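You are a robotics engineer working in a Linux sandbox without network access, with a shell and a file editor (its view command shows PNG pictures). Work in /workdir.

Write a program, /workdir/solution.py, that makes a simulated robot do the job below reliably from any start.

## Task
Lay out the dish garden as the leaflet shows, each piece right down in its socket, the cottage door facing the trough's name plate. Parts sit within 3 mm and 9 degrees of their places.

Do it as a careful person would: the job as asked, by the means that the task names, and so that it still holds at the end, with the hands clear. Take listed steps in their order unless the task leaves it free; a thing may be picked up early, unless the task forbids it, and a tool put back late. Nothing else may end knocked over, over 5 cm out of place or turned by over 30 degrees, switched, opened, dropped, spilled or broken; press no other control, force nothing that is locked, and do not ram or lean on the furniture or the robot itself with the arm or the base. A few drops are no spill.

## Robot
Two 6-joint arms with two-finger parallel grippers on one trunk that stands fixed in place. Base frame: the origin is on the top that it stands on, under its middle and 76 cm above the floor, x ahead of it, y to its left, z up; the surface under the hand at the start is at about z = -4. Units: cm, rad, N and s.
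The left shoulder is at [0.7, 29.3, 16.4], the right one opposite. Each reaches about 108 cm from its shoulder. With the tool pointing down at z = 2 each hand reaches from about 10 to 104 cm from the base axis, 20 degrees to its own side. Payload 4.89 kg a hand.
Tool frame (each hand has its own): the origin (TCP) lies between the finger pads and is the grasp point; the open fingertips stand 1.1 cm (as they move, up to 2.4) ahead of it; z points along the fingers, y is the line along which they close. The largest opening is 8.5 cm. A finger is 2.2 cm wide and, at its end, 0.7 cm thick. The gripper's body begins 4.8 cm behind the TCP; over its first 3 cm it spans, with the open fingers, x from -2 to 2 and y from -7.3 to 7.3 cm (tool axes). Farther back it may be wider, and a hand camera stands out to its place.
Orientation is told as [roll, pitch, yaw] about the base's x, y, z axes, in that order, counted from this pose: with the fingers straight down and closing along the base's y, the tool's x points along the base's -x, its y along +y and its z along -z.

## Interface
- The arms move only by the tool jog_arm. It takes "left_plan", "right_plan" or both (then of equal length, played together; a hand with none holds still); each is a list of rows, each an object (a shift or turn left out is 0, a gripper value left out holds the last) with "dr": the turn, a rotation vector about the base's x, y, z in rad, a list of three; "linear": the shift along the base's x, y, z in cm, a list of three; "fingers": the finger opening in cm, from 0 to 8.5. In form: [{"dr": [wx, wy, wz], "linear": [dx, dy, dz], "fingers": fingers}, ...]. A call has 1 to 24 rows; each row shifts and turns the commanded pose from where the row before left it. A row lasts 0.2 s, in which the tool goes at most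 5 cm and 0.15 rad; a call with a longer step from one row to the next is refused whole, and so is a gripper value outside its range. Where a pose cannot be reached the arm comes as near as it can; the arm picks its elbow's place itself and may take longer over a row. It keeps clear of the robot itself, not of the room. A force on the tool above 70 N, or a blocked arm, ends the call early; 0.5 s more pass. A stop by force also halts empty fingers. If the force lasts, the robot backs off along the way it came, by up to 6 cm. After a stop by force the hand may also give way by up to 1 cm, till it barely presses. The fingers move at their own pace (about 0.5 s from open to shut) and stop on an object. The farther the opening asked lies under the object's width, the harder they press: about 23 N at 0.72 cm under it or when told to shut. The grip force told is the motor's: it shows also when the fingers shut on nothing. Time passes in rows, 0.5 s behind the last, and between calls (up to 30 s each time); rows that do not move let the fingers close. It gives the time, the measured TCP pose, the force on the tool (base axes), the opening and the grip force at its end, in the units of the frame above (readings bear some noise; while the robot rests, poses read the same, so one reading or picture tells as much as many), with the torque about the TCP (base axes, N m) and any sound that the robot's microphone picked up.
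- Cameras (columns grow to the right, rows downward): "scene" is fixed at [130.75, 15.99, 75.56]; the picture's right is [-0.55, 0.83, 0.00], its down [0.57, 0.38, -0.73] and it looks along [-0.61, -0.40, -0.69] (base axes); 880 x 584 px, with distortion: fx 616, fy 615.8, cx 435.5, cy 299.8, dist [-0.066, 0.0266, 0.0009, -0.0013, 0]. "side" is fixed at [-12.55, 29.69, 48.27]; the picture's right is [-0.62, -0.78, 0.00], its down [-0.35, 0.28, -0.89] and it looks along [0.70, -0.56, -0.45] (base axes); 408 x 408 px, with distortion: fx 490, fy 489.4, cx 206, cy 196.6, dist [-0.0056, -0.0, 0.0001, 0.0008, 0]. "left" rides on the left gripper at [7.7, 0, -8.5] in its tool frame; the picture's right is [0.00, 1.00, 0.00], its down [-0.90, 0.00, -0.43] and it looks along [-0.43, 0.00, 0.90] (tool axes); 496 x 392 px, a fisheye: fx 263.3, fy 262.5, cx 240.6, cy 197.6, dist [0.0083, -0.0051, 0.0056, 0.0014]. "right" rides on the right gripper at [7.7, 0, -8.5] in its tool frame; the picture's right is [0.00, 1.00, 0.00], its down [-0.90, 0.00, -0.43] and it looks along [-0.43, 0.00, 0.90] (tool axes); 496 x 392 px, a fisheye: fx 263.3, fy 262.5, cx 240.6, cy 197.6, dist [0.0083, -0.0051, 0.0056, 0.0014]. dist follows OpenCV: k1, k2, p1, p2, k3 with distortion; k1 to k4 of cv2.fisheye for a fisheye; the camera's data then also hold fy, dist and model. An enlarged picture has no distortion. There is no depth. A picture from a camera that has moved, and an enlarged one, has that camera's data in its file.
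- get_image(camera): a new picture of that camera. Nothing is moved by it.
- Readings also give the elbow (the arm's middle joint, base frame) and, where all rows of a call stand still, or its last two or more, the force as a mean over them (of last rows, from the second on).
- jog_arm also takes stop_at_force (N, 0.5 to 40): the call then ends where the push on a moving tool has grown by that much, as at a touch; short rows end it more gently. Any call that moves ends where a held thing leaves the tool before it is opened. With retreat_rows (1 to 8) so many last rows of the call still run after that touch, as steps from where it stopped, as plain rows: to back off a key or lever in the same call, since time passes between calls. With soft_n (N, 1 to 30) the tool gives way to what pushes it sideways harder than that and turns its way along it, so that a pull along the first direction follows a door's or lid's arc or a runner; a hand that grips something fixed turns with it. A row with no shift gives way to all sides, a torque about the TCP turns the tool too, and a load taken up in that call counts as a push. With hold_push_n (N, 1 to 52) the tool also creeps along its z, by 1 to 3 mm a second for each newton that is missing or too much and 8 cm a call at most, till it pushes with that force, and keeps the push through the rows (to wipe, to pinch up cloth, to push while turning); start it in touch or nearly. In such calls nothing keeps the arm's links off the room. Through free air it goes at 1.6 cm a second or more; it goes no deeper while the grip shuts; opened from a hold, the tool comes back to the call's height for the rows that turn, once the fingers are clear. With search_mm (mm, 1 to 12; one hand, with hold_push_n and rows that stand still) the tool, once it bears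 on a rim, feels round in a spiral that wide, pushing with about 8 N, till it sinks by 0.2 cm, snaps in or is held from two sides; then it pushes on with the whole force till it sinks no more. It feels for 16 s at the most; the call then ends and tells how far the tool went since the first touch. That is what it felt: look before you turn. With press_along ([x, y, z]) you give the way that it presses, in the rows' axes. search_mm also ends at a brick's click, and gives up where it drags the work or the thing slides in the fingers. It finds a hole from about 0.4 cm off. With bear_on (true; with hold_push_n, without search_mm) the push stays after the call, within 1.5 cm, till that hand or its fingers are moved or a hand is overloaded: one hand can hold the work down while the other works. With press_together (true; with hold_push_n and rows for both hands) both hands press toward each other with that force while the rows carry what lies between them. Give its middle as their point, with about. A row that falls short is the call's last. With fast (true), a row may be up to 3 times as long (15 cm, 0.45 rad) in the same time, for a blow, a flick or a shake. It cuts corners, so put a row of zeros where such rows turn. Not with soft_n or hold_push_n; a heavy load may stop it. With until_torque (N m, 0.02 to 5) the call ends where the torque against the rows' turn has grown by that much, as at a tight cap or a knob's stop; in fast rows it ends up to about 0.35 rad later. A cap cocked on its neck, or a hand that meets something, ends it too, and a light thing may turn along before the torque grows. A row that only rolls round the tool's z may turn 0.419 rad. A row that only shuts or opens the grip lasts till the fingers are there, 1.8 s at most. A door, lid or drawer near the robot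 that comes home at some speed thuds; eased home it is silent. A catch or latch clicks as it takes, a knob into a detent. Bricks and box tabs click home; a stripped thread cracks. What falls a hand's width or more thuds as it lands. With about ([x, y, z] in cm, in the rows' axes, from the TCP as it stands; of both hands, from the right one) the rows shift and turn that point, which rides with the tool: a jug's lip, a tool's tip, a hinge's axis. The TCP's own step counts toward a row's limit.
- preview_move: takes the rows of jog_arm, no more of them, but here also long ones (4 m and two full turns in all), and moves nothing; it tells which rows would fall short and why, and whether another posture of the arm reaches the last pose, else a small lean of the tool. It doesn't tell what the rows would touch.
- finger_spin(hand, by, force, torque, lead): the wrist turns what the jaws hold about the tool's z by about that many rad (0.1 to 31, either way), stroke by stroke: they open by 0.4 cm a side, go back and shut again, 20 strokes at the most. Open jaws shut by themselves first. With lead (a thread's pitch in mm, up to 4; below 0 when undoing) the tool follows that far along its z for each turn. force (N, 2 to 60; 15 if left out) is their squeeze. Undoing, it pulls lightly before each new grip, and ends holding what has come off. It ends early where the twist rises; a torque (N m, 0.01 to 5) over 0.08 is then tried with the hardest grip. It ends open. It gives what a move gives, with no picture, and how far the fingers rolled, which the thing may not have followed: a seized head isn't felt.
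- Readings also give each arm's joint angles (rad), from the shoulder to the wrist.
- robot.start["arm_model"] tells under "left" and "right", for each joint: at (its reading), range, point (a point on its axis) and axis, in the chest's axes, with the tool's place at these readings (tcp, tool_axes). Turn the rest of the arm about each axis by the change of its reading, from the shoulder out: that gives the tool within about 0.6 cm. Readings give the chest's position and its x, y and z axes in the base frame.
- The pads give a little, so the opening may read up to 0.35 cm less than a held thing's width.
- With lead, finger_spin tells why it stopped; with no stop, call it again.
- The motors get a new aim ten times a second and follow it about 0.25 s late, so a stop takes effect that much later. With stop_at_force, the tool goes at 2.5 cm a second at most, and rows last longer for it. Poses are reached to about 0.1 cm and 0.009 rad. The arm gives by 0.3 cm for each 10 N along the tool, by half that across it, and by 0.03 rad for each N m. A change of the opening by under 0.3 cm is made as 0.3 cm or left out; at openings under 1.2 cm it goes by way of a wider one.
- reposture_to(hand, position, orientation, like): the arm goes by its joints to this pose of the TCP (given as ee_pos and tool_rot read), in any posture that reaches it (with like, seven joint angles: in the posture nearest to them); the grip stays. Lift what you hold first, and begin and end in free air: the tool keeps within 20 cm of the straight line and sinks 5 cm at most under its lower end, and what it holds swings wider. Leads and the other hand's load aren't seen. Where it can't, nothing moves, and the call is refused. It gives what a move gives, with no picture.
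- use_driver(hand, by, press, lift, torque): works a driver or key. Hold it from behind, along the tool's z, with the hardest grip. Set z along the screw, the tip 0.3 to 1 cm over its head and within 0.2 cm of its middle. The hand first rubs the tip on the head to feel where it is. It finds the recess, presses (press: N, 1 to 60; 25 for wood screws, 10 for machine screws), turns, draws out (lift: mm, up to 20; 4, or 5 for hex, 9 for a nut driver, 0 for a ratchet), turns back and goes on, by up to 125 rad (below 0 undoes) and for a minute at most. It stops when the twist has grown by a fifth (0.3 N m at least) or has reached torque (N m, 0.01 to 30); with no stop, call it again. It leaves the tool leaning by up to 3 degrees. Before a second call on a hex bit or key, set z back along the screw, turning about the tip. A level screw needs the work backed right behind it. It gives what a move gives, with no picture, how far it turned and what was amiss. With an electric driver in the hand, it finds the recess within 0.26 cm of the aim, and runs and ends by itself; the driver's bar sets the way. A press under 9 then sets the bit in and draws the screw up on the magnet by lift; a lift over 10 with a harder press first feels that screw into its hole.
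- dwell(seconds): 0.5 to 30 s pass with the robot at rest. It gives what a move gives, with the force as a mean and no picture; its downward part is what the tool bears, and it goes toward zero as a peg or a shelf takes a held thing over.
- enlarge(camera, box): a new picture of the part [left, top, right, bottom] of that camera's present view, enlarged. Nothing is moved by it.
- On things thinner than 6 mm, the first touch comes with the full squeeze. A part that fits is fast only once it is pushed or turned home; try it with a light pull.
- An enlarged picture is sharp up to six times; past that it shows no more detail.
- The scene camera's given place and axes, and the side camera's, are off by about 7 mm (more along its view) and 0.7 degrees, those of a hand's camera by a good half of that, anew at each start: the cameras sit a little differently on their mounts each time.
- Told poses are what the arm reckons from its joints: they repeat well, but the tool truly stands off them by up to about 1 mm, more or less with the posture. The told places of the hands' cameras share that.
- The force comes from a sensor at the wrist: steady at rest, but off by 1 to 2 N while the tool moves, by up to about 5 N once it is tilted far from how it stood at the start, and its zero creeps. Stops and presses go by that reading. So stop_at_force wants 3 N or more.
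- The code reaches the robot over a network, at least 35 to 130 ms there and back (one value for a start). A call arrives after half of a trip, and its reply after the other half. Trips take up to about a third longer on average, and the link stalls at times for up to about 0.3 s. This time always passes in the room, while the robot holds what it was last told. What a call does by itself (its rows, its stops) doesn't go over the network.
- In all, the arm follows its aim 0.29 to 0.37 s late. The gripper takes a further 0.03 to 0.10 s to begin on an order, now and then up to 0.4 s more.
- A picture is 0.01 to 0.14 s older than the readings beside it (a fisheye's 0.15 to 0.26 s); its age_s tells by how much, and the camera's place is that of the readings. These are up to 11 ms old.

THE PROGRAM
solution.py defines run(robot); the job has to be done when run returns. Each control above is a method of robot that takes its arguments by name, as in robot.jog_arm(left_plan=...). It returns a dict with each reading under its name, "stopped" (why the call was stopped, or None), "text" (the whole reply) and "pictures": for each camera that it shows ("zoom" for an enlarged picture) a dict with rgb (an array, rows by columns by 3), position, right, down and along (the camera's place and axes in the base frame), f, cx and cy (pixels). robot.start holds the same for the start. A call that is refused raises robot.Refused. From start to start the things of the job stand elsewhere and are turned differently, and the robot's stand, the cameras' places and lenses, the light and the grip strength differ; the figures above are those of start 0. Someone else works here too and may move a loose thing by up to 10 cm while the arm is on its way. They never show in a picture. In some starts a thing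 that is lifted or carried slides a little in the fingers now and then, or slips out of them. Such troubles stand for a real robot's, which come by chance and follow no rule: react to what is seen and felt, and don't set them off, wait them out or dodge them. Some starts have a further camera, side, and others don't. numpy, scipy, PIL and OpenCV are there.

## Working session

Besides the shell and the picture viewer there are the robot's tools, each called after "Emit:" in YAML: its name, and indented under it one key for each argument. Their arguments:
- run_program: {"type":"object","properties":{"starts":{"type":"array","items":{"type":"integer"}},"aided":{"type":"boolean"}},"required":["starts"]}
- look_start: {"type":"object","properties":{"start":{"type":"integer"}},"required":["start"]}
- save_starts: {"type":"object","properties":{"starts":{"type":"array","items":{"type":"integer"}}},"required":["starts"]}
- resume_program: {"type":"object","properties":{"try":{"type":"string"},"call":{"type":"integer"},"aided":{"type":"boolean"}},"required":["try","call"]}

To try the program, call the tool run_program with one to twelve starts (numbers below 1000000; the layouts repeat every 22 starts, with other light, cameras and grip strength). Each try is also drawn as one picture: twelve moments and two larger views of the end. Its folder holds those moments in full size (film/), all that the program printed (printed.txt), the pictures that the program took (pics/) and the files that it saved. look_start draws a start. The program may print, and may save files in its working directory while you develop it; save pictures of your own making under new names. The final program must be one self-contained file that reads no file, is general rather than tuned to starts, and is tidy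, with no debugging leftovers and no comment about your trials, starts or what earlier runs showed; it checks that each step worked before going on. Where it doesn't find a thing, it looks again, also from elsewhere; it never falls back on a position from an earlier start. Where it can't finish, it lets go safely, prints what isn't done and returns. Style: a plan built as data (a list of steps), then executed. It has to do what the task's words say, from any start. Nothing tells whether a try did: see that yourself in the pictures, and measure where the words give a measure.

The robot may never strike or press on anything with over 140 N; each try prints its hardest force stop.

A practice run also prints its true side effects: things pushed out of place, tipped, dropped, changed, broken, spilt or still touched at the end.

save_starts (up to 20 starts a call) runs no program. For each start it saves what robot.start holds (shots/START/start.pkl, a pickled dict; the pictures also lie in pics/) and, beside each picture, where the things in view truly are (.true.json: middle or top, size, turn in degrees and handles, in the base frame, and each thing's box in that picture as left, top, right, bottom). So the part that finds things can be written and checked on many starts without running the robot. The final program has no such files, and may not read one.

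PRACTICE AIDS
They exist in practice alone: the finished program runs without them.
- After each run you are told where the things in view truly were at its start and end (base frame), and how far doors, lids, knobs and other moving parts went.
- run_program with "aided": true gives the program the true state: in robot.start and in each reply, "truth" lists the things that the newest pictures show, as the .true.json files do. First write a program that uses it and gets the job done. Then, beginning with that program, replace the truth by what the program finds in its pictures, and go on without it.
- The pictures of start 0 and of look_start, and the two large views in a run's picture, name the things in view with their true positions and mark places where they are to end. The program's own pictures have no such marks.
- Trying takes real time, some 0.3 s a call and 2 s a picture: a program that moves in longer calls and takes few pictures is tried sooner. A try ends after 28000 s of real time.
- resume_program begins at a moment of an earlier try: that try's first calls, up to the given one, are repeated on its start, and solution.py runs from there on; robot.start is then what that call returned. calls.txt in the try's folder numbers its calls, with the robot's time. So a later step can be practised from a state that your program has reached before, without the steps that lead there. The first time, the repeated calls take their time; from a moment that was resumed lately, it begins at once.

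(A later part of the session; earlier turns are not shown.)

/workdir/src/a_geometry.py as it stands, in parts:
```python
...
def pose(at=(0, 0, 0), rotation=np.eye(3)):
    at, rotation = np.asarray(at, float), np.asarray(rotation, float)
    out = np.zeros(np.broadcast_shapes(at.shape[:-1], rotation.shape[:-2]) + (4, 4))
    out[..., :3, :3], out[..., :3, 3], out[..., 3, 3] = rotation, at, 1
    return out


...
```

```bash
cd /workdir && ls runs/013_start1 | head -20; cut -c1-260 runs/013_start1/out.txt
```

```text
calls.txt
film
film.png
n020_confirm.jpg
n020_confirm.pkl
n023_sight.jpg
n023_sight.pkl
n027_check.jpg
n027_check.pkl
n029_confirm.jpg
n029_confirm.pkl
n030_study.jpg
n030_study.pkl
n032_confirm.jpg
n032_confirm.pkl
n035_sight.jpg
n035_sight.pkl
n040_check.jpg
n040_check.pkl
n042_confirm.jpg
  1 t18 c11 trough [ 74.73 -24.27   0.  ] -0.00 [array([ 0.2 , -0.03,  0.17]), array([0., 0., 0.]), array([-0.  , -0.13, -0.22]), array([0., 0., 0.])] 
  2 t56 c24 trough [ 74.8  -24.23   0.  ] 0.00 [array([0.24, 0.01, 0.12]), array([-0.11, -0.08,  0.5 ]), array([ 0.02, -0.12, -0.35]), array([0., 0., 0.])] 
  3 t56 c27 found cottage roof q 0.90 foot [-24.88  12.35  -2.8 ] tilt 0.0 yaw -45 S | TRUE err [-0.08  0.02 -0.05] tilt 0 yaw 136.0 foot -2.8
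  4 t56 c27 found lantern post q 0.89 foot [-52.69 -12.93  -4.  ] tilt 0.0 yaw 1 S | TRUE err [ 0.01  0.04 -0.05] tilt 0 yaw -67.0 foot -4.0
  5 t56 c27 found fence q 0.88 foot [-39.36  -5.28  -2.8 ] tilt 0.0 yaw 0 S | TRUE err [-0.05 -0.01 -0.  ] tilt 0 yaw -180.0 foot -2.8
  6 t56 c27 found fence q 0.86 foot [-39.37   1.82  -2.8 ] tilt 0.0 yaw 1 S | TRUE err [-0.07 -0.02 -0.  ] tilt 0 yaw -180.0 foot -2.8
  7 t56 c27 found echeveria q 0.84 foot [-55.42  13.87  -4.  ] tilt 0.0 yaw -13 S | TRUE err [ 0.08  0.24 -0.  ] tilt 0 yaw -61.0 foot -4.0
  8 t56 c27 found red toadstool q 0.84 foot [-45.32  13.3   -2.8 ] tilt 0.0 yaw -2 S | TRUE err [-0.12 -0.03  0.  ] tilt 0 yaw 146.0 foot -2.8
  9 t56 c27 found yellow toadstool q 0.83 foot [-1.89 14.93 -2.8 ] tilt 0.0 yaw 28 S | TRUE err [-0.09 -0.   -0.  ] tilt 0 yaw -10.0 foot -2.8
 10 t56 c27 found beehive q 0.82 foot [29.84  7.46 -4.  ] tilt 0.0 yaw 23 S | TRUE err [-0.06  0.03  0.05] tilt 0 yaw -50.0 foot -4.0
 11 t56 c27 found lantern roof q 0.79 foot [-17.94  14.96  -2.8 ] tilt 0.0 yaw -4 S | TRUE err [-0.04  0.03 -0.  ] tilt 0 yaw -162.0 foot -2.8
 12 t56 c27 found fern q 0.78 foot [ 8.29 13.62 -2.8 ] tilt 0.0 yaw -0 S | TRUE err [-0.11  0.09  0.05] tilt 0 yaw 139.0 foot -2.8
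 13 t56 c27 found well q 0.78 foot [-20.28  -8.8   -2.8 ] tilt 0.1 yaw 177 S | TRUE err [-0.08 -0.03 -0.05] tilt 0 yaw -2.0 foot -2.8
 14 t56 c27 found bridge q 0.77 foot [-45.02  -9.23  -2.8 ] tilt 0.1 yaw 72 S | TRUE err [-0.02  0.04  0.  ] tilt 0 yaw 72.0 foot -2.8
 15 t56 c27 found cottage q 0.90 foot [-38.   -20.31  -4.  ] tilt 0.3 yaw -49 S | TRUE err [-0.1  -0.13 -0.  ] tilt 0 yaw 130.0 foot -4.0
 16 t56 c27 found firebox q 0.74 foot [24.27 -1.05 -2.8 ] tilt 0.0 yaw 15 S | TRUE err [-0.02  0.02 -0.  ] tilt 0 yaw 175.0 foot -2.8
 17 t56 c27 found chimney q 0.63 foot [-32.08 -15.37  -1.64] tilt 95.5 yaw 74  | TRUE err [ -7.68 -22.26  -0.7 ] tilt 0 yaw -129.0 foot -2.8
 18 t106 c42 found nerve plant q 0.76 foot [ 30.1  -17.33  -3.99] tilt 0.0 yaw -0 S | TRUE err [ 0.2   0.14 -0.04] tilt 0 yaw -125.0 foot -4.0
 19 t106 c42 move echeveria left seat w2.40 cost 1.9 tilts 10/10 cam low tip-foot [-0.37 -0.37  2.18] 
 20 t117 c47 confirm echeveria q 0.94 foot [-55.49  13.78  -4.  ] tilt 0.0 yaw -0 S | TRUE err [ 0.01  0.15 -0.  ] tilt 0 yaw -61.0 foot -4.0
 21 t117 c47 move echeveria left seat w2.40 cost 1.5 tilts 10/10 cam low tip-foot [-0.45 -0.26  2.18] 
 22 t126 c51 gripped 2.88 2.40 
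 23 t137 c57 sight echeveria q 0.84 foot [-11.02  -5.72   1.47] tilt 1.3 yaw 121  in hand [-0.23 -0.19 -0.01] 1.50 base [-0.   -0.17 -0.02] | TRUE err [-0.17 -0.11 -0.03] tilt 0 yaw 59.0 foot 1.5
 24 t143 c60 touch [0.05 0.02 0.41] [0.5, -0.4, 0.4] stopped in row 16 (left hand): the force on the tool changed by as much as was asked; the commanded pose now lies on the row's line, as far along as the tool got 
 25 t145 c61 touch [0.07 0.01 0.41] [1.0, -0.8, 1.1] stopped in row 6 (left hand): the force on the tool changed by as much as was asked; the commanded pose now lies on the row's line, as far along as the tool got 
 26 t147 c62 touch [ 0.08 -0.    0.4 ] [0.6, -0.7, 1.0] stopped in row 6 (left hand): the force on the tool changed by as much as was asked; the commanded pose now lies on the row's line, as far along as the tool got 
 27 t150 c66 check echeveria q 0.92 foot [-10.79  -5.8   -0.62] tilt 0.3 yaw 120  off [ 0.   -0.2   0.38] | TRUE err [-0.18 -0.14 -0.02] tilt 0 yaw 58.0 foot -0.6
 28 t150 c66 move nerve plant right seat w2.40 cost 2.4 tilts 30/30 cam low tip-foot [ 0.23 -0.23  2.33] 
 29 t170 c73 confirm nerve plant q 0.58 foot [ 29.92 -17.18  -3.94] tilt 0.3 yaw -9  | TRUE err [0.01 0.28 0.01] tilt 0 yaw -125.0 foot -4.0
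 30 t192 c81 study nerve plant q 0.61 foot [ 29.88 -17.73  -3.97] tilt 19.1 yaw 98  | TRUE err [ 0.01  0.54 -0.16] tilt 0 yaw -125.0 foot -4.0
 31 t192 c81 move nerve plant right seat w2.40 cost 2.4 tilts 43/30 cam low tip-foot [-0.2  -0.25  2.33] 
 32 t199 c84 confirm nerve plant q 0.63 foot [ 29.93 -17.67  -3.97] tilt 18.4 yaw 98  0.61 0.28 | TRUE err [ 0.05  0.58 -0.15] tilt 0 yaw -125.0 foot -4.0
 33 t199 c84 move nerve plant right seat w2.40 cost 2.4 tilts 42/30 cam low tip-foot [-0.2  -0.25  2.33] 
 34 t207 c88 gripped 3.12 2.40 
 35 t220 c95 sight nerve plant q 0.61 foot [-5.63 -5.5   1.69] tilt 5.2 yaw -22  in hand [0.34 0.05 0.14] 5.40 base [-0.01 -0.02  0.  ] | TRUE err [0.16 0.2  0.13] tilt 14 yaw 122.0 foot 1.0
 36 t225 c98 touch [0.06 0.03 1.68] [0.0, -0.6, 0.2] stopped in row 5 (right hand): the force on the tool changed by as much as was asked; the commanded pose now lies on the row's line, as far along as the tool got 
   ! 99 stopped in row 3 (right hand): it sank and bears again, or is held from two sides; the commanded pose is now the measured one {}
 37 t235 c99 search [-0.09 -0.07  0.59] [-0.4, 0.2, 0.5] clock: 235.4
left_ee_pos: [46.42, 53.38, 24.92]
left_tool_rot: [0.002, 0.009, 0.6]
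left_force: [0.5, 0.2, 0.3]
left_mean force: [0.5, 0.17, 0.18]
left_moment: [-0.02, 0.12, 0.01]
left_opening: 4.2
left_grasp_force: 0.1
left_joint angles: [-0.599, -0.192, 0.0, 1.993, 1.791, 1.573, 0.002]
left_elbow: [-0.31, 36.8, 58.08]
right_ee_pos: [69.53, -29.25, 3.84]
right_tool_rot: [-0.04, -0.632, -2.613]
right_force: [-0.4, 0.2, 0.5]
right_mean force: [-0.98, 1.87, 5.89]
right_moment: [-0.05, 0.06, 0.02]
right_opening: 3.0
right_grasp_force: 24.1
right_joint angles: [0.075, 0.883, 0.0, 1.065, 1.349, 1.79 
 38 t237 c100 touch [-0.07 -0.05  0.59] [-0.3, -0.1, -0.6] stopped in row 5 (right hand): the force on the tool changed by as much as was asked; the commanded pose now lies on the row's line, as far along as the tool got 
 39 t238 c101 touch [-0.09 -0.03  0.6 ] [-0.4, -0.6, -0.7] stopped in row 4 (right hand): the force on the tool changed by as much as was asked; the commanded pose now lies on the row's line, as far along as the tool got 
 40 t241 c105 check nerve plant q 0.92 foot [-5.87 -5.87 -0.29] tilt 7.5 yaw -24  off [ 0.13 -0.37  0.71] | TRUE err [ 0.15 -0.06  0.14] tilt 13 yaw 124.0 foot -0.9
 41 t241 c105 move fern right seat w2.40 cost 1.5 tilts 20/20 cam low tip-foot [ 0.11 -0.41  2.26] 
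 42 t247 c108 confirm fern q 0.93 foot [ 8.32 13.58 -2.8 ] tilt 0.0 yaw 1 S | TRUE err [-0.08  0.05  0.05] tilt 0 yaw 139.0 foot -2.8
 43 t247 c108 move fern right seat w2.40 cost 1.4 tilts 20/20 cam low tip-foot [ 0.11 -0.41  2.26] 
 44 t256 c112 gripped 3.32 2.40 
 45 t265 c118 sight fern q 0.88 foot [ 2.25 -5.64  1.57] tilt 3.0 yaw -62  in hand [ 0.27 -0.14  0.07] 3.27 base [ 0.18 -0.13 -0.01] | TRUE err [0.01 0.09 0.02] tilt 5 yaw 79.0 foot 1.4
 46 t270 c121 touch [0.08 0.03 1.23] [-0.4, 0.6, -0.5] stopped in row 8 (right hand): the force on the tool changed by as much as was asked; the commanded pose now lies on the row's line, as far along as the tool got 
   ! 122 stopped in row 3 (right hand): it sank and bears again, or is held from two sides; the commanded pose is now the measured one {}
 47 t279 c122 search [-0.51  0.07  0.42] [-0.3, -0.5, -0.3] clock: 278.9
left_ee_pos: [46.41, 53.39, 24.91]
left_tool_rot: [0.002, 0.009, 0.6]
left_force: [0.5, 0.0, 0.2]
left_mean force: [0.6, 0.12, 0.18]
left_moment: [0.0, 0.12, 0.01]
left_opening: 4.2
left_grasp_force: 0.0
left_joint angles: [-0.599, -0.192, 0.0, 1.993, 1.791, 1.573, 0.002]
left_elbow: [-0.31, 36.8, 58.08]
right_ee_pos: [76.67, -29.44, 3.97]
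right_tool_rot: [-0.031, -0.351, -2.328]
right_force: [-0.3, -0.5, -0.3]
right_mean force: [-1.41, 0.35, 5.71]
right_moment: [-0.09, -0.07, 0.04]
right_opening: 3.16
right_grasp_force: 24.7
right_joint angles: [0.059, 0.853, 0.0, 1.107, 1.677, 1 
 48 t280 c123 touch [-0.48  0.07  0.41] [-0.7, -1.2, 0.1] stopped in row 5 (right hand): the force on the tool changed by as much as was asked; the commanded pose now lies on the row's line, as far along as the tool got 
 49 t282 c124 touch [-0.45  0.05  0.39] [-0.8, -0.8, 0.1] stopped in row 5 (right hand): the force on the tool changed by as much as was asked; the commanded pose now lies on the row's line, as far along as the tool got 
 50 t285 c128 check fern q 0.95 foot [ 2.14 -5.7  -0.62] tilt 1.6 yaw -60  off [ 0.14 -0.2   0.38] | TRUE err [0.02 0.1  0.03] tilt 0 yaw 79.0 foot -0.6
 51 t285 c128 move cottage right seat w3.60 cost 2.1 tilts 10/10 cam low tip-foot [0.1  0.   1.71] 
 52 t296 c132 confirm cottage q 0.72 foot [-37.89 -20.14  -4.  ] tilt 0.2 yaw -50 S | TRUE err [ 0.01  0.04 -0.  ] tilt 0 yaw 130.0 foot -4.0
 53 t296 c132 move cottage right seat w3.60 cost 1.7 tilts 10/10 cam low tip-foot [0.1  0.   1.71] 
 54 t305 c136 gripped 2.60 3.60 
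 55 t305 c136 SETBACK cottage the fingers closed on nothing clock: 305.2
left_ee_pos: [46.42, 53.38, 24.91]
left_tool_rot: [0.002, 0.009, 0.6]
left_force: [0.6, 0.0, 0.1]
left_mean force: [0.61, 0.15, 0.33]
left_moment: [0.0, 0.12, 0.01]
left_opening: 4.2
left_grasp_force: 0.1
left_joint angles: [-0.599, -0.192, 0.0, 1.993, 1.791, 1.573, 0.002]
left_elbow: [-0.31, 36.8, 58.08]
right_ee_pos: [36.7, -44.15, -0.04]
right_tool_rot: [0.004, -0.173, -0.871]
right_force: [-0.8, 1.0, -0.1]
right_mean force: [-0.7, 1.12, -0.19]
right_moment: [-0.12, -0.11, 0.02]
 
 56 t313 c143 study cottage q 0.00 
 57 t321 c145 found cottage q 0.71 foot [-44.34 -26.63  -0.87] tilt 98.1 yaw 60  | TRUE err [ 0.14 -0.84  0.74] tilt 0 yaw 129.0 foot -4.0
 58 t337 c150 study cottage q 0.66 foot [-45.89 -24.25  -4.02] tilt 0.3 yaw -51 S | TRUE err [ 0.01  0.03 -0.02] tilt 0 yaw 129.0 foot -4.0
 59 t337 c150 move cottage right seat w4.60 cost 1.4 tilts 30/30 cam low tip-foot [-0.   -0.79  2.07] 
 60 t346 c153 confirm cottage q 0.75 foot [-45.89 -24.26  -3.99] tilt 0.2 yaw -51 S | TRUE err [0.01 0.01 0.01] tilt 0 yaw 129.0 foot -4.0
 61 t346 c153 move cottage right seat w4.60 cost 1.3 tilts 30/30 cam low tip-foot [-0.   -0.79  2.07] 
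 62 t355 c157 gripped 4.60 4.60 
 63 t370 c164 sight cottage q 0.75 foot [ 8.72 -4.55  1.48] tilt 0.1 yaw -1  in hand [ 0.07 -0.05  0.01] 0.49 base [ 0.17 -0.09 -0.  ] | TRUE err [ 0.02  0.01 -0.02] tilt 0 yaw 180.0 foot 1.5
 64 t376 c167 touch [ 0.01 -0.04  0.26] [0.7, -0.2, -1.0] stopped in row 12 (right hand): the force on the tool changed by as much as was asked; the commanded pose now lies on the row's line, as far along as the tool got 
 65 t378 c168 touch [ 0.03 -0.02  0.26] [0.9, -0.3, -0.8] stopped in row 5 (right hand): the force on the tool changed by as much as was asked; the commanded pose now lies on the row's line, as far along as the tool got 
 66 t380 c169 touch [ 0.04 -0.01  0.26] [0.9, 0.0, -0.8] stopped in row 5 (right hand): the force on the tool changed by as much as was asked; the commanded pose now lies on the row's line, as far along as the tool got 
 67 t383 c173 check cottage q 0.81 foot [ 8.91 -4.63 -0.22] tilt 0.6 yaw 0  off [ 0.21 -0.14  0.23] | TRUE err [ 0.02  0.06 -0.02] tilt 0 yaw -180.0 foot -0.2
 68 t383 c173 move cottage roof right seat w5.40 cost 1.5 tilts 30/30 cam low tip-foot [ 0.   -0.28  1.02] 
 69 t387 c176 confirm cottage roof q 0.89 foot [-24.83  12.35  -2.82] tilt 0.1 yaw -44 S | TRUE err [-0.03  0.02 -0.07] tilt 0 yaw 136.0 foot -2.8
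 70 t387 c176 move cottage roof right seat w5.40 cost 1.4 tilts 30/30 cam low tip-foot [ 0.   -0.28  1.02] 
 71 t396 c180 gripped 5.40 5.40 
 72 t404 c186 sight cottage roof q 0.85 foot [ 8.87 -4.62  4.93] tilt 0.5 yaw 0  in hand [-0.02  0.    0.05] 0.53 base [ 0.03 -0.01  0.04] | TRUE err [ 0.09  0.04 -0.02] tilt 1 yaw 180.0 foot 4.9
 73 t410 c189 touch [ 0.1  -0.03  0.03] [0.8, -0.2, 0.1] stopped in row 11 (right hand): the force on the tool changed by as much as was asked; the commanded pose now lies on the row's line, as far along as the tool got 
 74 t412 c190 touch [0.1  0.01 0.03] [0.7, -0.1, -0.3] stopped in row 6 (right hand): the force on the tool changed by as much as was asked; the commanded pose now lies on the row's line, as far along as the tool got 
 75 t414 c191 touch [0.09 0.01 0.03] [0.9, -0.1, -0.2] stopped in row 5 (right hand): the force on the tool changed by as much as was asked; the commanded pose now lies on the row's line, as far along as the tool got 
 76 t417 c195 check cottage roof q 0.92 foot [ 8.97 -4.57  3.35] tilt 0.1 yaw -1  off [0.05 0.03 0.07] | TRUE err [-0.03  0.1  -0.  ] tilt 0 yaw 180.0 foot 3.3
 77 t429 c201 study chimney q 0.47 foot [-33.27 -16.71  -2.48] tilt 103.7 yaw 128  | TRUE err [ -8.82 -23.07  -1.79] tilt 0 yaw -129.0 foot -2.8
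 78 t435 c203 found chimney q 0.67 foot [-10.74 -16.52  -3.66] tilt 43.6 yaw 50  | TRUE err [ 13.23 -22.9   -1.33] tilt 0 yaw -129.0 foot -2.8
 79 t442 c208 study chimney q 0.45 foot [-10.06 -16.41  -3.05] tilt 67.5 yaw 173  | TRUE err [ 11.17 -22.88  -1.3 ] tilt 0 yaw -129.0 foot -2.8
 80 t444 c210 found chimney q 0.56 foot [-21.87 -16.28  -2.32] tilt 71.3 yaw -147  | TRUE err [ -0.64 -22.25  -0.67] tilt 0 yaw -129.0 foot -2.8
 81 t455 c215 study chimney q 0.40 foot [-27.17 -16.6   -2.59] tilt 104.1 yaw 134  | TRUE err [ -2.73 -23.03  -1.9 ] tilt 0 yaw -129.0 foot -2.8
 82 t461 c217 found chimney q 0.58 foot [-36.15 -36.85  -2.84] tilt 74.2 yaw -128  | TRUE err [-14.97 -42.96  -1.28] tilt 0 yaw -129.0 foot -2.8
 83 t470 c222 study chimney q 0.00 
 84 t470 c222 SETBACK chimney it is nowhere in sight clock: 470.5
left_ee_pos: [46.43, 53.38, 24.9]
left_tool_rot: [0.002, 0.009, 0.6]
left_force: [0.3, 0.3, 0.9]
left_moment: [-0.05, 0.07, -0.01]
left_opening: 4.2
left_grasp_force: 0.0
left_joint angles: [-0.599, -0.192, 0.0, 1.993, 1.791, 1.573, 0.002]
left_elbow: [-0.31, 36.8, 58.08]
right_ee_pos: [37.64, -52.26, 11.07]
right_tool_rot: [-0.098, -0.342, 0.277]
right_force: [-0.7, 0.8, 0.8]
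right_moment: [-0.06, -0.05, -0.03]
right_opening: 6.52
right_grasp_force: 0.1
right_joint angles: [-0.97,  
 85 t474 c227 found chimney q 0.55 foot [  2.5  -14.82  -1.33] tilt 103.2 yaw -45  | TRUE err [ 23.9  -22.03  -0.62] tilt 0 yaw -129.0 foot -2.8
 86 t510 c236 study chimney q 0.45 foot [  2.26 -16.38  -3.6 ] tilt 57.2 yaw -145  | TRUE err [ 23.64 -22.85  -1.58] tilt 0 yaw -129.0 foot -2.8
 87 t513 c238 found chimney q 0.68 foot [-19.07 -16.44  -2.11] tilt 69.0 yaw -139  | TRUE err [  2.19 -22.38  -0.4 ] tilt 0 yaw -129.0 foot -2.8
 88 t522 c243 study chimney q 0.35 foot [-18.89 -16.77  -4.  ] tilt 0.0 yaw 15 S | TRUE err [  3.91 -23.1   -1.2 ] tilt 0 yaw -129.0 foot -2.8
< truncated lines 176-243 >
...ow lies on the row's line, as far along as the tool got 
124 t818 c377 touch [ 0.04 -0.2  -0.08] [0.9, 0.3, 1.8] stopped in row 6 (left hand): the force on the tool changed by as much as was asked; the commanded pose now lies on the row's line, as far along as the tool got 
125 t821 c381 check beehive q 0.97 foot [-10.52  -0.34  -0.58] tilt 0.5 yaw -60  off [ 0.08 -0.33 -0.01] | TRUE err [-0.   -0.06 -0.03] tilt 0 yaw 28.0 foot -0.6
126 t821 c381 move bridge left seat w2.42 cost 1.3 tilts 10/10 cam low tip-foot [-0.16  0.    2.01] 
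127 t825 c384 confirm bridge q 0.82 foot [-45.07  -9.37  -2.8 ] tilt 0.1 yaw 72 S | TRUE err [-0.06 -0.1  -0.  ] tilt 0 yaw 72.0 foot -2.8
128 t825 c384 move bridge left seat w2.42 cost 1.2 tilts 10/10 cam low tip-foot [-0.16  0.    2.01] 
129 t834 c388 gripped 2.44 2.42 
130 t845 c394 sight bridge q 0.57 foot [-2.89  1.09  1.54] tilt 1.0 yaw 180  in hand [-0.1  -0.1   0.01] 0.84 base [ 0.19 -0.3  -0.05] | TRUE err [ 0.02 -0.07  0.04] tilt 1 yaw -180.0 foot 1.5
131 t852 c397 touch [0.02 0.01 0.24] [0.4, 0.2, 1.6] stopped in row 16 (left hand): the force on the tool changed by as much as was asked; the commanded pose now lies on the row's line, as far along as the tool got 
132 t854 c398 touch [ 0.04 -0.03  0.24] [0.6, 0.9, 1.3] stopped in row 6 (left hand): the force on the tool changed by as much as was asked; the commanded pose now lies on the row's line, as far along as the tool got 
133 t855 c399 touch [ 0.03 -0.03  0.24] [0.7, 0.7, 1.4] stopped in row 6 (left hand): the force on the tool changed by as much as was asked; the commanded pose now lies on the row's line, as far along as the tool got 
134 t858 c403 check bridge q 0.70 foot [-2.64  0.88 -0.55] tilt 0.1 yaw -180  off [ 0.16 -0.32  0.25] | TRUE err [-0.04 -0.05  0.05] tilt 0 yaw -180.0 foot -0.6
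135 t858 c403 move well left seat w3.00 cost 0.9 tilts 30/30 cam low tip-foot [-0.    0.45  3.57] 
136 t864 c406 confirm well q 0.83 foot [-20.27  -8.9   -2.8 ] tilt 0.1 yaw -2 S | TRUE err [-0.07 -0.13 -0.05] tilt 0 yaw -2.0 foot -2.8
137 t864 c406 move well left seat w3.00 cost 0.8 tilts 30/30 cam low tip-foot [-0.   -0.45  3.57] 
138 t872 c410 gripped 3.00 3.00 
139 t882 c416 sight well q 0.74 foot [4.59 1.76 1.6 ] tilt 0.6 yaw 0  in hand [-0.03  0.02  0.02] 0.25 base [ 0.05 -0.35 -0.05] | TRUE err [-0.09 -0.15 -0.05] tilt 1 yaw 0.0 foot 1.6
140 t888 c419 touch [ 0.04 -0.01  0.15] [-0.1, 0.1, 1.4] stopped in row 12 (left hand): the force on the tool changed by as much as was asked; the commanded pose now lies on the row's line, as far along as the tool got 
141 t890 c420 touch [ 0.02 -0.02  0.15] [0.7, -0.6, 0.8] stopped in row 7 (left hand): the force on the tool changed by as much as was asked; the commanded pose now lies on the row's line, as far along as the tool got 
142 t892 c421 touch [ 0.03 -0.01  0.15] [0.4, -0.4, 0.9] stopped in row 6 (left hand): the force on the tool changed by as much as was asked; the commanded pose now lies on the row's line, as far along as the tool got 
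143 t896 c425 check well q 0.75 foot [ 4.77  1.38 -0.2 ] tilt 0.3 yaw -0  off [ 0.07 -0.32  0.1 ] | TRUE err [-0.11 -0.15 -0.05] tilt 0 yaw 0.0 foot -0.2
144 t896 c425 move yellow toadstool left seat w2.50 cost 0.4 tilts 20/20 cam low tip-foot [-0.31  0.    2.2 ] 
145 t900 c428 confirm yellow toadstool q 0.85 foot [-1.93 14.86 -2.79] tilt 0.1 yaw -11 S | TRUE err [-0.13 -0.08  0.01] tilt 0 yaw -10.0 foot -2.8
146 t900 c428 move yellow toadstool left seat w2.50 cost 0.3 tilts 20/20 cam low tip-foot [-0.22 -0.22  2.2 ] 
147 t908 c432 gripped 2.48 2.50 
148 t916 c438 sight yellow toadstool q 0.73 foot [-5.54  6.2   1.51] tilt 0.9 yaw -0  in hand [ 0.05 -0.01 -0.02] 1.08 base [ 0.05 -0.29  0.02] | TRUE err [-0.17 -0.15  0.01] tilt 1 yaw 1.0 foot 1.5
149 t922 c441 touch [ 0.   -0.05 -0.05] [0.3, 0.1, 1.8] stopped in row 16 (left hand): the force on the tool changed by as much as was asked; the commanded pose now lies on the row's line, as far along as the tool got 
150 t924 c442 touch [ 0.   -0.05 -0.05] [0.3, 0.1, 1.9] stopped in row 5 (left hand): the force on the tool changed by as much as was asked; the commanded pose now lies on the row's line, as far along as the tool got 
151 t926 c443 touch [ 0.   -0.05 -0.05] [0.2, 0.0, 2.0] stopped in row 6 (left hand): the force on the tool changed by as much as was asked; the commanded pose now lies on the row's line, as far along as the tool got 
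152 t929 c447 check yellow toadstool q 0.80 foot [-5.51  5.92 -0.46] tilt 0.2 yaw -0  off [ 0.1  -0.27  0.09] | TRUE err [-0.   -0.    0.14] tilt 0 yaw 1.0 foot -0.6
153 t929 c447 move red toadstool right seat w2.50 cost 1.0 tilts 30/30 cam low tip-foot [-0.07 -0.27  2.57] 
154 t948 c453 confirm red toadstool q 0.85 foot [-45.2   13.3   -2.79] tilt 0.0 yaw 9 S | TRUE err [-0.   -0.03  0.01] tilt 0 yaw 146.0 foot -2.8
155 t948 c453 move red toadstool right seat w2.50 cost 0.8 tilts 30/30 cam low tip-foot [-0.14 -0.24  2.57] 
156 t956 c457 gripped 2.44 2.50 
157 t968 c463 sight red toadstool q 0.63 foot [10.99  1.58  1.48] tilt 0.3 yaw 30  in hand [0.05 0.07 0.05] 0.50 base [ 0.11 -0.05 -0.  ] | TRUE err [-0.01  0.13  0.08] tilt 0 yaw 167.0 foot 1.4
158 t974 c466 touch [0.02 0.02 0.04] [1.5, -0.5, -0.7] stopped in row 15 (right hand): the force on the tool changed by as much as was asked; the commanded pose now lies on the row's line, as far along as the tool got 
159 t976 c467 touch [0.02 0.04 0.04] [1.6, -0.3, -0.9] stopped in row 5 (right hand): the force on the tool changed by as much as was asked; the commanded pose now lies on the row's line, as far along as the tool got 
160 t978 c468 touch [0.02 0.05 0.04] [1.8, -0.5, -0.6] stopped in row 5 (right hand): the force on the tool changed by as much as was asked; the commanded pose now lies on the row's line, as far along as the tool got 
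161 t981 c472 check red toadstool q 0.78 foot [11.12  1.43 -0.38] tilt 0.5 yaw 30  off [0.12 0.02 0.17] | TRUE err [0.03 0.11 0.22] tilt 0 yaw 167.0 foot -0.6
162 t981 c472 move fence left seat w4.60 cost 1.6 tilts 30/30 cam low tip-foot [ 0.   -0.32  2.65] 
163 t992 c476 confirm fence q 0.77 foot [-39.32  -5.42  -2.8 ] tilt 0.0 yaw 0 S | TRUE err [-0.02 -0.15 -0.  ] tilt 0 yaw -180.0 foot -2.8
164 t992 c476 move fence left seat w4.60 cost 1.1 tilts 30/30 cam low tip-foot [ 0.   -0.32  2.65] 
165 t1000 c480 gripped 4.60 4.60 
166 t1010 c486 sight fence q 0.67 foot [3.72 6.52 1.45] tilt 1.2 yaw -0  in hand [-0.02 -0.04  0.  ] 0.96 base [ 0.03 -0.26  0.  ] | TRUE err [-0.08 -0.17  0.05] tilt 0 yaw 180.0 foot 1.4
167 t1015 c489 touch [ 0.05 -0.03  1.4 ] [0.4, 0.5, 1.3] stopped in row 7 (left hand): the force on the tool changed by as much as was asked; the commanded pose now lies on the row's line, as far along as the tool got 
   ! 490 stopped in row 3 (left hand): it sank and bears again, or is held from two sides; the commanded pose is now the measured one {}
168 t1022 c490 search [-0.02 -0.37  0.19] [0.0, 1.2, 1.4] clock: 1022.0
left_ee_pos: [78.65, -17.51, 3.83]
left_tool_rot: [-0.003, -0.504, -1.564]
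left_force: [0.0, 1.2, 1.4]
left_mean force: [-0.04, 1.25, 7.51]
left_moment: [-0.17, 0.04, 0.0]
left_opening: 4.6
left_grasp_force: 20.6
left_joint angles: [0.428, 1.141, 0.0, 0.721, 2.087, 1.115, -1.084]
left_elbow: [40.9, 25.31, 34.09]
right_ee_pos: [40.18, 22.59, 56.91]
right_tool_rot: [0.002, -0.499, 0.897]
right_force: [-0.9, 0.1, 0.3]
right_mean force: [-0.89, 0.33, 0.14]
right_moment: [0.01, -0.11, -0.03]
right_opening: 3.56
right_grasp_force: 0.1
right_joint angles: [0.899, 0.4, 0.0, 0.7, 1.599, 1 
169 t1024 c491 touch [ 0.03 -0.35  0.18] [0.0, 0.8, 1.0] stopped in row 6 (left hand): the force on the tool changed by as much as was asked; the commanded pose now lies on the row's line, as far along as the tool got 
170 t1026 c492 touch [ 0.02 -0.33  0.18] [0.4, 0.2, 1.1] stopped in row 6 (left hand): the force on the tool changed by as much as was asked; the commanded pose now lies on the row's line, as far along as the tool got 
171 t1029 c496 check fence q 0.83 foot [ 3.81  6.28 -0.62] tilt 0.5 yaw 0  off [ 0.02 -0.33  0.28] | TRUE err [-0.08 -0.14 -0.02] tilt 0 yaw -180.0 foot -0.6
172 t1029 c496 move fence right seat w0.44 cost 1.6 tilts 0/0 cam low tip-foot [ 0.   -0.    2.05] 
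173 t1044 c501 confirm fence q 0.71 foot [-39.27   1.85  -2.8 ] tilt 0.0 yaw 0 S | TRUE err [0.03 0.02 0.  ] tilt 0 yaw -180.0 foot -2.8
174 t1044 c501 move fence right seat w0.44 cost 1.3 tilts 0/0 cam low tip-foot [ 0.   -0.    2.05] 
175 t1052 c505 gripped 0.48 0.44 
176 t1065 c512 sight fence q 0.63 foot [9.98 6.64 1.39] tilt 0.2 yaw -0  in hand [-0.03  0.   -0.11] 0.38 base [ 0.11 -0.04  0.01] | TRUE err [-0.02  0.11  0.09] tilt 0 yaw 180.0 foot 1.3
177 t1071 c515 touch [ 0.05 -0.02  0.45] [-0.1, -0.8, 0.2] stopped in row 15 (right hand): the force on the tool changed by as much as was asked; the commanded pose now lies on the row's line, as far along as the tool got 
178 t1073 c516 touch [ 0.04 -0.02  0.45] [0.6, -1.0, 0.6] stopped in row 5 (right hand): the force on the tool changed by as much as was asked; the commanded pose now lies on the row's line, as far along as the tool got 
179 t1075 c517 touch [ 0.03 -0.01  0.44] [0.2, -0.7, 0.5] stopped in row 6 (right hand): the force on the tool changed by as much as was asked; the commanded pose now lies on the row's line, as far along as the tool got 
180 t1078 c521 check fence q 0.76 foot [10.1   6.58 -0.48] tilt 0.3 yaw 1  off [ 0.11 -0.02  0.42] | TRUE err [-0.09  0.15  0.12] tilt 0 yaw -180.0 foot -0.6
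181 t1078 c521 move lantern post left seat w1.20 cost 1.6 tilts 30/30 cam low tip-foot [-0.09 -0.09  2.64] 
182 t1091 c526 confirm lantern post q 0.89 foot [-52.78 -13.06  -4.  ] tilt 0.0 yaw 3 S | TRUE err [-0.08 -0.09 -0.05] tilt 0 yaw -67.0 foot -4.0
183 t1091 c526 move lantern post left seat w1.20 cost 1.2 tilts 30/30 cam low tip-foot [-0.09 -0.09  2.64] 
184 t1099 c530 gripped 1.20 1.20 
185 t1111 c536 sight lantern post q 0.57 foot [-10.3    5.68   1.47] tilt 0.3 yaw 121  in hand [-0.1  -0.04 -0.04] 0.13 base [ 0.06 -0.17  0.02] | TRUE err [ 0.01 -0.05 -0.08] tilt 1 yaw 50.0 foot 1.5
186 t1116 c539 touch [ 0.05 -0.11  0.9 ] [1.3, 0.1, -1.0] stopped in row 8 (left hand): the force on the tool changed by as much as was asked; the commanded pose now lies on the row's line, as far along as the tool got 
187 t1134 c540 search [-0.14 -0.22 -0.3 ] [-2.4, 4.8, 6.7] clock: 1133.9
left_ee_pos: [63.56, -18.47, 3.96]
left_tool_rot: [0.009, -0.548, -0.332]
left_force: [-2.4, 4.8, 6.7]
left_mean force: [1.6, -1.02, 7.06]
left_moment: [-0.06, 0.02, 0.02]
left_opening: 1.16
left_grasp_force: 19.7
left_joint angles: [0.707, 0.857, 0.0, 1.391, 2.761, 1.772, 0.325]
left_elbow: [30.01, 20.6, 44.2]
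right_ee_pos: [40.22, 22.57, 56.86]
right_tool_rot: [0.0, -0.499, 0.894]
right_force: [-0.7, -0.1, 0.3]
right_mean force: [-0.69, 0.28, 0.37]
right_moment: [0.03, -0.04, -0.04]
right_opening: 2.0
right_grasp_force: 0.0
right_joint angles: [0.901, 0.4, 0.0, 0.702, 1.6, 1.57 
188 t1136 c541 touch [-0.14 -0.25 -0.29] [-0.5, 3.6, 0.6] stopped in row 5 (left hand): the force on the tool changed by as much as was asked; the commanded pose now lies on the row's line, as far along as the tool got 
189 t1137 c542 touch [-0.15 -0.28 -0.28] [0.3, 3.1, 1.1] stopped in row 5 (left hand): the force on the tool changed by as much as was asked; the commanded pose now lies on the row's line, as far along as the tool got 
190 t1140 c546 check lantern post q 0.81 foot [-10.24   5.29  -0.6 ] tilt 0.1 yaw 118  off [-0.14 -0.51 -0.  ] | TRUE err [-0.04 -0.14 -0.05] tilt 0 yaw 61.0 foot -0.6
191 t1140 c546 move firebox right seat w2.30 cost 1.3 tilts 30/30 cam low tip-foot [ 0.32 -0.56  0.98] 
192 t1153 c550 confirm firebox q 0.75 foot [24.32 -0.94 -2.79] tilt 0.0 yaw 12 S | TRUE err [0.02 0.13 0.01] tilt 0 yaw 175.0 foot -2.8
193 t1153 c550 move firebox right seat w2.30 cost 1.1 tilts 30/30 cam low tip-foot [ 0.32 -0.56  0.98] 
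194 t1161 c554 gripped 2.28 2.30 
195 t1170 c560 sight firebox q 0.73 foot [-10.19   5.32   4.63] tilt 0.6 yaw -75  in hand [ 0.01 -0.04  0.03] 0.39 base [-0.02  0.1   0.01] | TRUE err [ 0.   -0.02  0.03] tilt 0 yaw 87.0 foot 4.6
196 t1176 c563 touch [0.02 0.04 0.09] [0.9, -1.3, -1.4] stopped in row 11 (right hand): the force on the tool changed by as much as was asked; the commanded pose now lies on the row's line, as far along as the tool got 
197 t1177 c564 touch [0.04 0.05 0.09] [0.6, -1.5, -0.9] stopped in row 5 (right hand): the force on the tool changed by as much as was asked; the commanded pose now lies on the row's line, as far along as the tool got 
198 t1179 c565 touch [0.05 0.06 0.09] [0.6, -1.4, -1.2] stopped in row 5 (right hand): the force on the tool changed by as much as was asked; the commanded pose now lies on the row's line, as far along as the tool got 
199 t1182 c569 check firebox q 0.81 foot [-10.14   5.47   3.08] tilt 0.4 yaw -74  off [0.1  0.18 0.08] | TRUE err [-0.04  0.04  0.08] tilt 0 yaw 88.0 foot 3.0
200 t1182 c569 move lantern roof left seat w3.40 cost 2.0 tilts 0/0 cam low tip-foot [-0.42  0.42  0.4 ] 
201 t1196 c574 confirm lantern roof q 0.64 foot [-17.91  14.84  -2.8 ] tilt 0.0 yaw -1 S | TRUE err [-0.01 -0.09 -0.  ] tilt 0 yaw -162.0 foot -2.8
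202 t1203 c579 study lantern roof q 0.66 foot [-17.9   14.85  -2.79] tilt 0.0 yaw -1 S | TRUE err [ 0.   -0.08  0.01] tilt 0 yaw -162.0 foot -2.8
203 t1203 c579 move lantern roof left seat w3.40 cost 1.8 tilts 0/0 cam low tip-foot [-0.52  0.3   0.4 ] 
204 t1212 c583 confirm lantern roof q 0.64 foot [-17.92  14.84  -2.81] tilt 0.0 yaw -19 S | TRUE err [-0.02 -0.09 -0.01] tilt 0 yaw -162.0 foot -2.8
205 t1212 c583 move lantern roof left seat w3.40 cost 1.6 tilts 0/0 cam low tip-foot [-0.58  0.16  0.4 ] 
206 t1220 c587 gripped 3.40 3.40 
207 t1226 c593 sight lantern roof q 0.46 foot [-10.09   5.43   6.34] tilt 0.5 yaw -30  in hand [-0.04 -0.02 -0.01] 0.64 base [-0.04 -0.12  0.01] | TRUE err [ 0.02 -0.11 -0.06] tilt 0 yaw -174.0 foot 6.4
208 t1232 c596 touch [-0.05  0.04 -0.08] [1.2, 0.5, 2.2] stopped in row 11 (left hand): the force on the tool changed by as much as was asked; the commanded pose now lies on the row's line, as far along as the tool got 
209 t1234 c597 touch [-0.02  0.01 -0.08] [1.0, 0.3, 2.5] stopped in row 6 (left hand): the force on the tool changed by as much as was asked; the commanded pose now lies on the row's line, as far along as the tool got 
210 t1236 c598 touch [-0.06  0.04 -0.08] [0.8, 0.5, 2.5] stopped in row 6 (left hand): the force on the tool changed by as much as was asked; the commanded pose now lies on the row's line, as far along as the tool got 
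211 t1239 c602 check lantern roof q 0.72 foot [-10.24   5.4    4.78] tilt 0.3 yaw -29  off [-0.09 -0.07 -0.1 ] | TRUE err [-0.04 -0.13 -0.02] tilt 0 yaw -174.0 foot 4.8
212 t1248 c604 end cpu 142.51 real 2886.31 [] 
```

View /workdir/runs/013_start1/film.png

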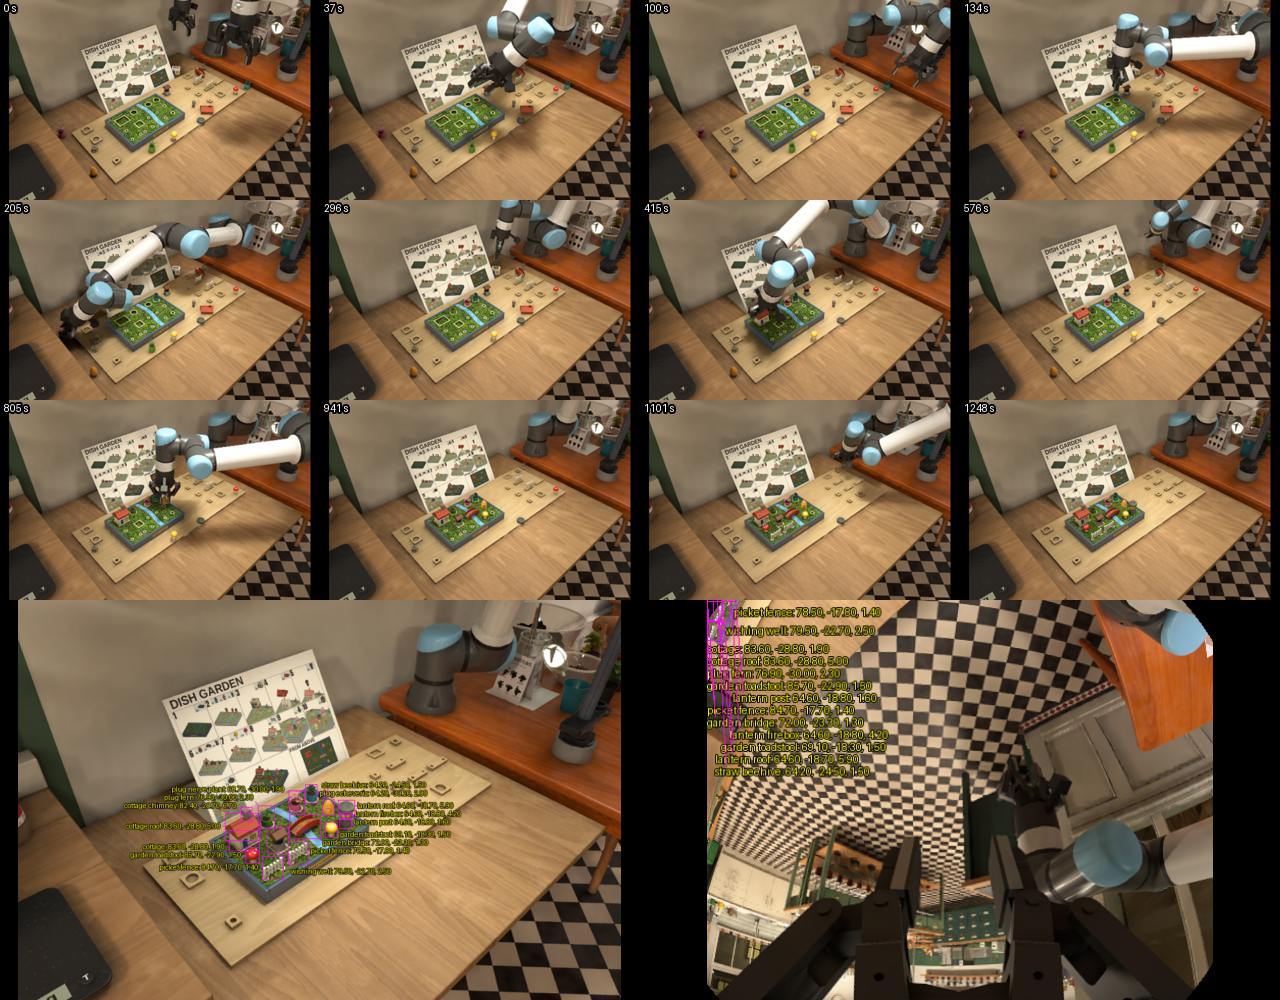

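```bash
cd /workdir && cat > dev/show.sh <<'E'
#!/bin/bash
grep -E '^ *[0-9]+ t|^   !|Trace|Error|File' $1/out.txt | sed -e 's/stopped in row \([0-9]*\) (\(left\|right\) hand): the force on the tool changed.*/F\1/' -e 's/| TRUE err/|/' -e 's/  */ /g' -e 's/; the commanded pose.*//' | cut -c1-${2:-200}
E
chmod +x dev/show.sh; dev/show.sh runs/013_start1 | sed -n '89,126p'
```

```text
 87 t513 c238 found chimney q 0.68 foot [-19.07 -16.44 -2.11] tilt 69.0 yaw -139 | [ 2.19 -22.38 -0.4 ] tilt 0 yaw -129.0 foot -2.8
 88 t522 c243 study chimney q 0.35 foot [-18.89 -16.77 -4. ] tilt 0.0 yaw 15 S | [ 3.91 -23.1 -1.2 ] tilt 0 yaw -129.0 foot -2.8
 89 t527 c248 found chimney q 0.61 foot [-48.28 -11.15 -2.42] tilt 45.8 yaw -98 | [-26.7 -17.41 -0.14] tilt 0 yaw -129.0 foot -2.8
 90 t541 c253 study chimney q 0.26 foot [-50.15 -13.87 -2.39] tilt 91.0 yaw -111 | [-28.9 -19.5 -1.32] tilt 0 yaw -129.0 foot -2.8
 91 t546 c255 found chimney q 0.64 foot [-59.01 -30.45 -4. ] tilt 0.0 yaw 42 S | [-36.21 -36.78 -1.2 ] tilt 0 yaw -129.0 foot -2.8
 92 t546 c255 move chimney right seat w1.40 cost 5.9 tilts 60/60 cam low tip-foot [0.05 0. 3.42] 
 93 t566 c261 confirm chimney q 0.42 foot [-58.43 -30.1 -4. ] tilt 0.0 yaw 85 S | [-35.62 -36.43 -1.2 ] tilt 0 yaw -129.0 foot -2.8
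 94 t576 c266 study chimney q 0.29 foot [-60.1 -31.2 -1.25] tilt 50.2 yaw -51 | [-37.41 -38.83 0.94] tilt 0 yaw -129.0 foot -2.8
 95 t613 c281 found chimney q 0.58 foot [-20.43 -15.38 -1.82] tilt 86.5 yaw 81 | [ 4.06 -21.88 -0.62] tilt 0 yaw -129.0 foot -2.8
 96 t627 c287 study chimney q 0.45 foot [-16.47 -16.32 -1.56] tilt 118.5 yaw 27 | [ 4.85 -22.9 -1.27] tilt 0 yaw -129.0 foot -2.8
 97 t632 c292 found chimney q 0.59 foot [ -8.75 -14.21 -0.75] tilt 115.7 yaw 75 | [ 14.89 -21.82 -0.39] tilt 0 yaw -129.0 foot -2.8
 98 t656 c299 study chimney q 0.56 foot [ -9.3 -16.19 -2.39] tilt 74.7 yaw 59 | [ 15.14 -22.7 -0.84] tilt 0 yaw -129.0 foot -2.8
 99 t656 c299 SETBACK chimney no hand can take it where it lies clock: 655.6
100 t679 c308 study chimney q 0.45 foot [-10.27 -16.36 -2.95] tilt 81.6 yaw 82 | [ 14.21 -22.83 -1.6 ] tilt 0 yaw -129.0 foot -2.8
101 t683 c313 found chimney q 0.72 foot [-23.09 6.24 -2.97] tilt 1.6 yaw 42 | [-0.25 -0.12 -0.17] tilt 0 yaw -129.0 foot -2.8
102 t696 c318 study chimney q 0.62 foot [-22.76 6.39 -2.78] tilt 0.0 yaw 51 S | [0.04 0.05 0.02] tilt 0 yaw -129.0 foot -2.8
103 t696 c318 move chimney right seat w1.40 cost 2.0 tilts 30/30 cam low tip-foot [-0. -0.64 2.78] 
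104 t699 c321 confirm chimney q 0.67 foot [-22.79 6.35 -2.8 ] tilt 0.0 yaw 50 S | [0.01 0.02 0. ] tilt 0 yaw -129.0 foot -2.8
105 t699 c321 move chimney right seat w1.40 cost 2.0 tilts 30/30 cam low tip-foot [-0. -0.64 2.78] 
106 t708 c325 gripped 1.40 1.40 
107 t716 c331 sight chimney q 0.76 foot [ 7.81 -4.6 7.62] tilt 0.4 yaw -0 in hand [ 0.05 -0. 0.03] 0.57 base [ 0.01 0. -0. ] | [-0. 0.07 0.02] tilt 1 yaw -179.0 foot 7.6
108 t724 c334 touch [0.03 0.04 0.37] [0.6, -0.8, -1.4] F21
109 t726 c335 touch [0.03 0.05 0.37] [0.6, -0.8, -1.3] F5
110 t727 c336 touch [0.03 0.07 0.37] [1.0, -0.2, -1.6] F6
111 t730 c340 check chimney q 0.83 foot [ 7.8 -4.47 5.03] tilt 0.1 yaw 1 off [0.03 0.09 0.38] | [0. 0.1 0.03] tilt 0 yaw -179.0 foot 5.0
112 t730 c340 move beehive right stage w2.60 cost 4.4 tilts 30/30 cam low tip-foot [ 0.27 -0. 1.09] 
113 t744 c345 confirm beehive q 0.71 foot [29.85 7.6 -4. ] tilt 0.0 yaw 7 S | [-0.05 0.17 0.05] tilt 0 yaw -50.0 foot -4.0
114 t744 c345 move beehive right stage w2.60 cost 4.3 tilts 30/30 cam low tip-foot [0.27 0.07 1.09] 
115 t753 c349 gripped 2.56 2.60 
116 t774 c357 move beehive left seat w2.60 cost 2.1 tilts 0/0 cam low tip-foot [ 0.42 -0.42 1.57] 
117 t783 c361 confirm beehive q 0.94 foot [-14.03 24.82 -4. ] tilt 0.0 yaw 5 S | [-0.03 -0.11 0.05] tilt 0 yaw 93.0 foot -4.0
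118 t783 c361 move beehive left seat w2.60 cost 1.8 tilts 0/0 cam low tip-foot [-0.16 0.58 1.57] 
119 t793 c365 gripped 2.48 2.60 
120 t805 c371 sight beehive q 0.83 foot [-10.56 -0.09 1.46] tilt 1.2 yaw -60 in hand [-0.02 -0.06 -0.05] 0.97 base [ 0.03 -0.08 0. ] | [-0.02 -0.01 0.01] tilt 2 yaw 28.0 foot 1.5
121 t810 c374 touch [-0.01 -0.01 1.1 ] [1.3, 0.8, 2.1] F6
 ! 375 stopped in row 3 (left hand): it sank and bears again, or is held from two sides
122 t815 c375 search [ 0.03 -0.21 -0.08] [1.4, 0.7, 2.5] clock: 814.8
123 t816 c376 touch [ 0.04 -0.2 -0.07] [1.6, 1.1, 2.1] F5
```

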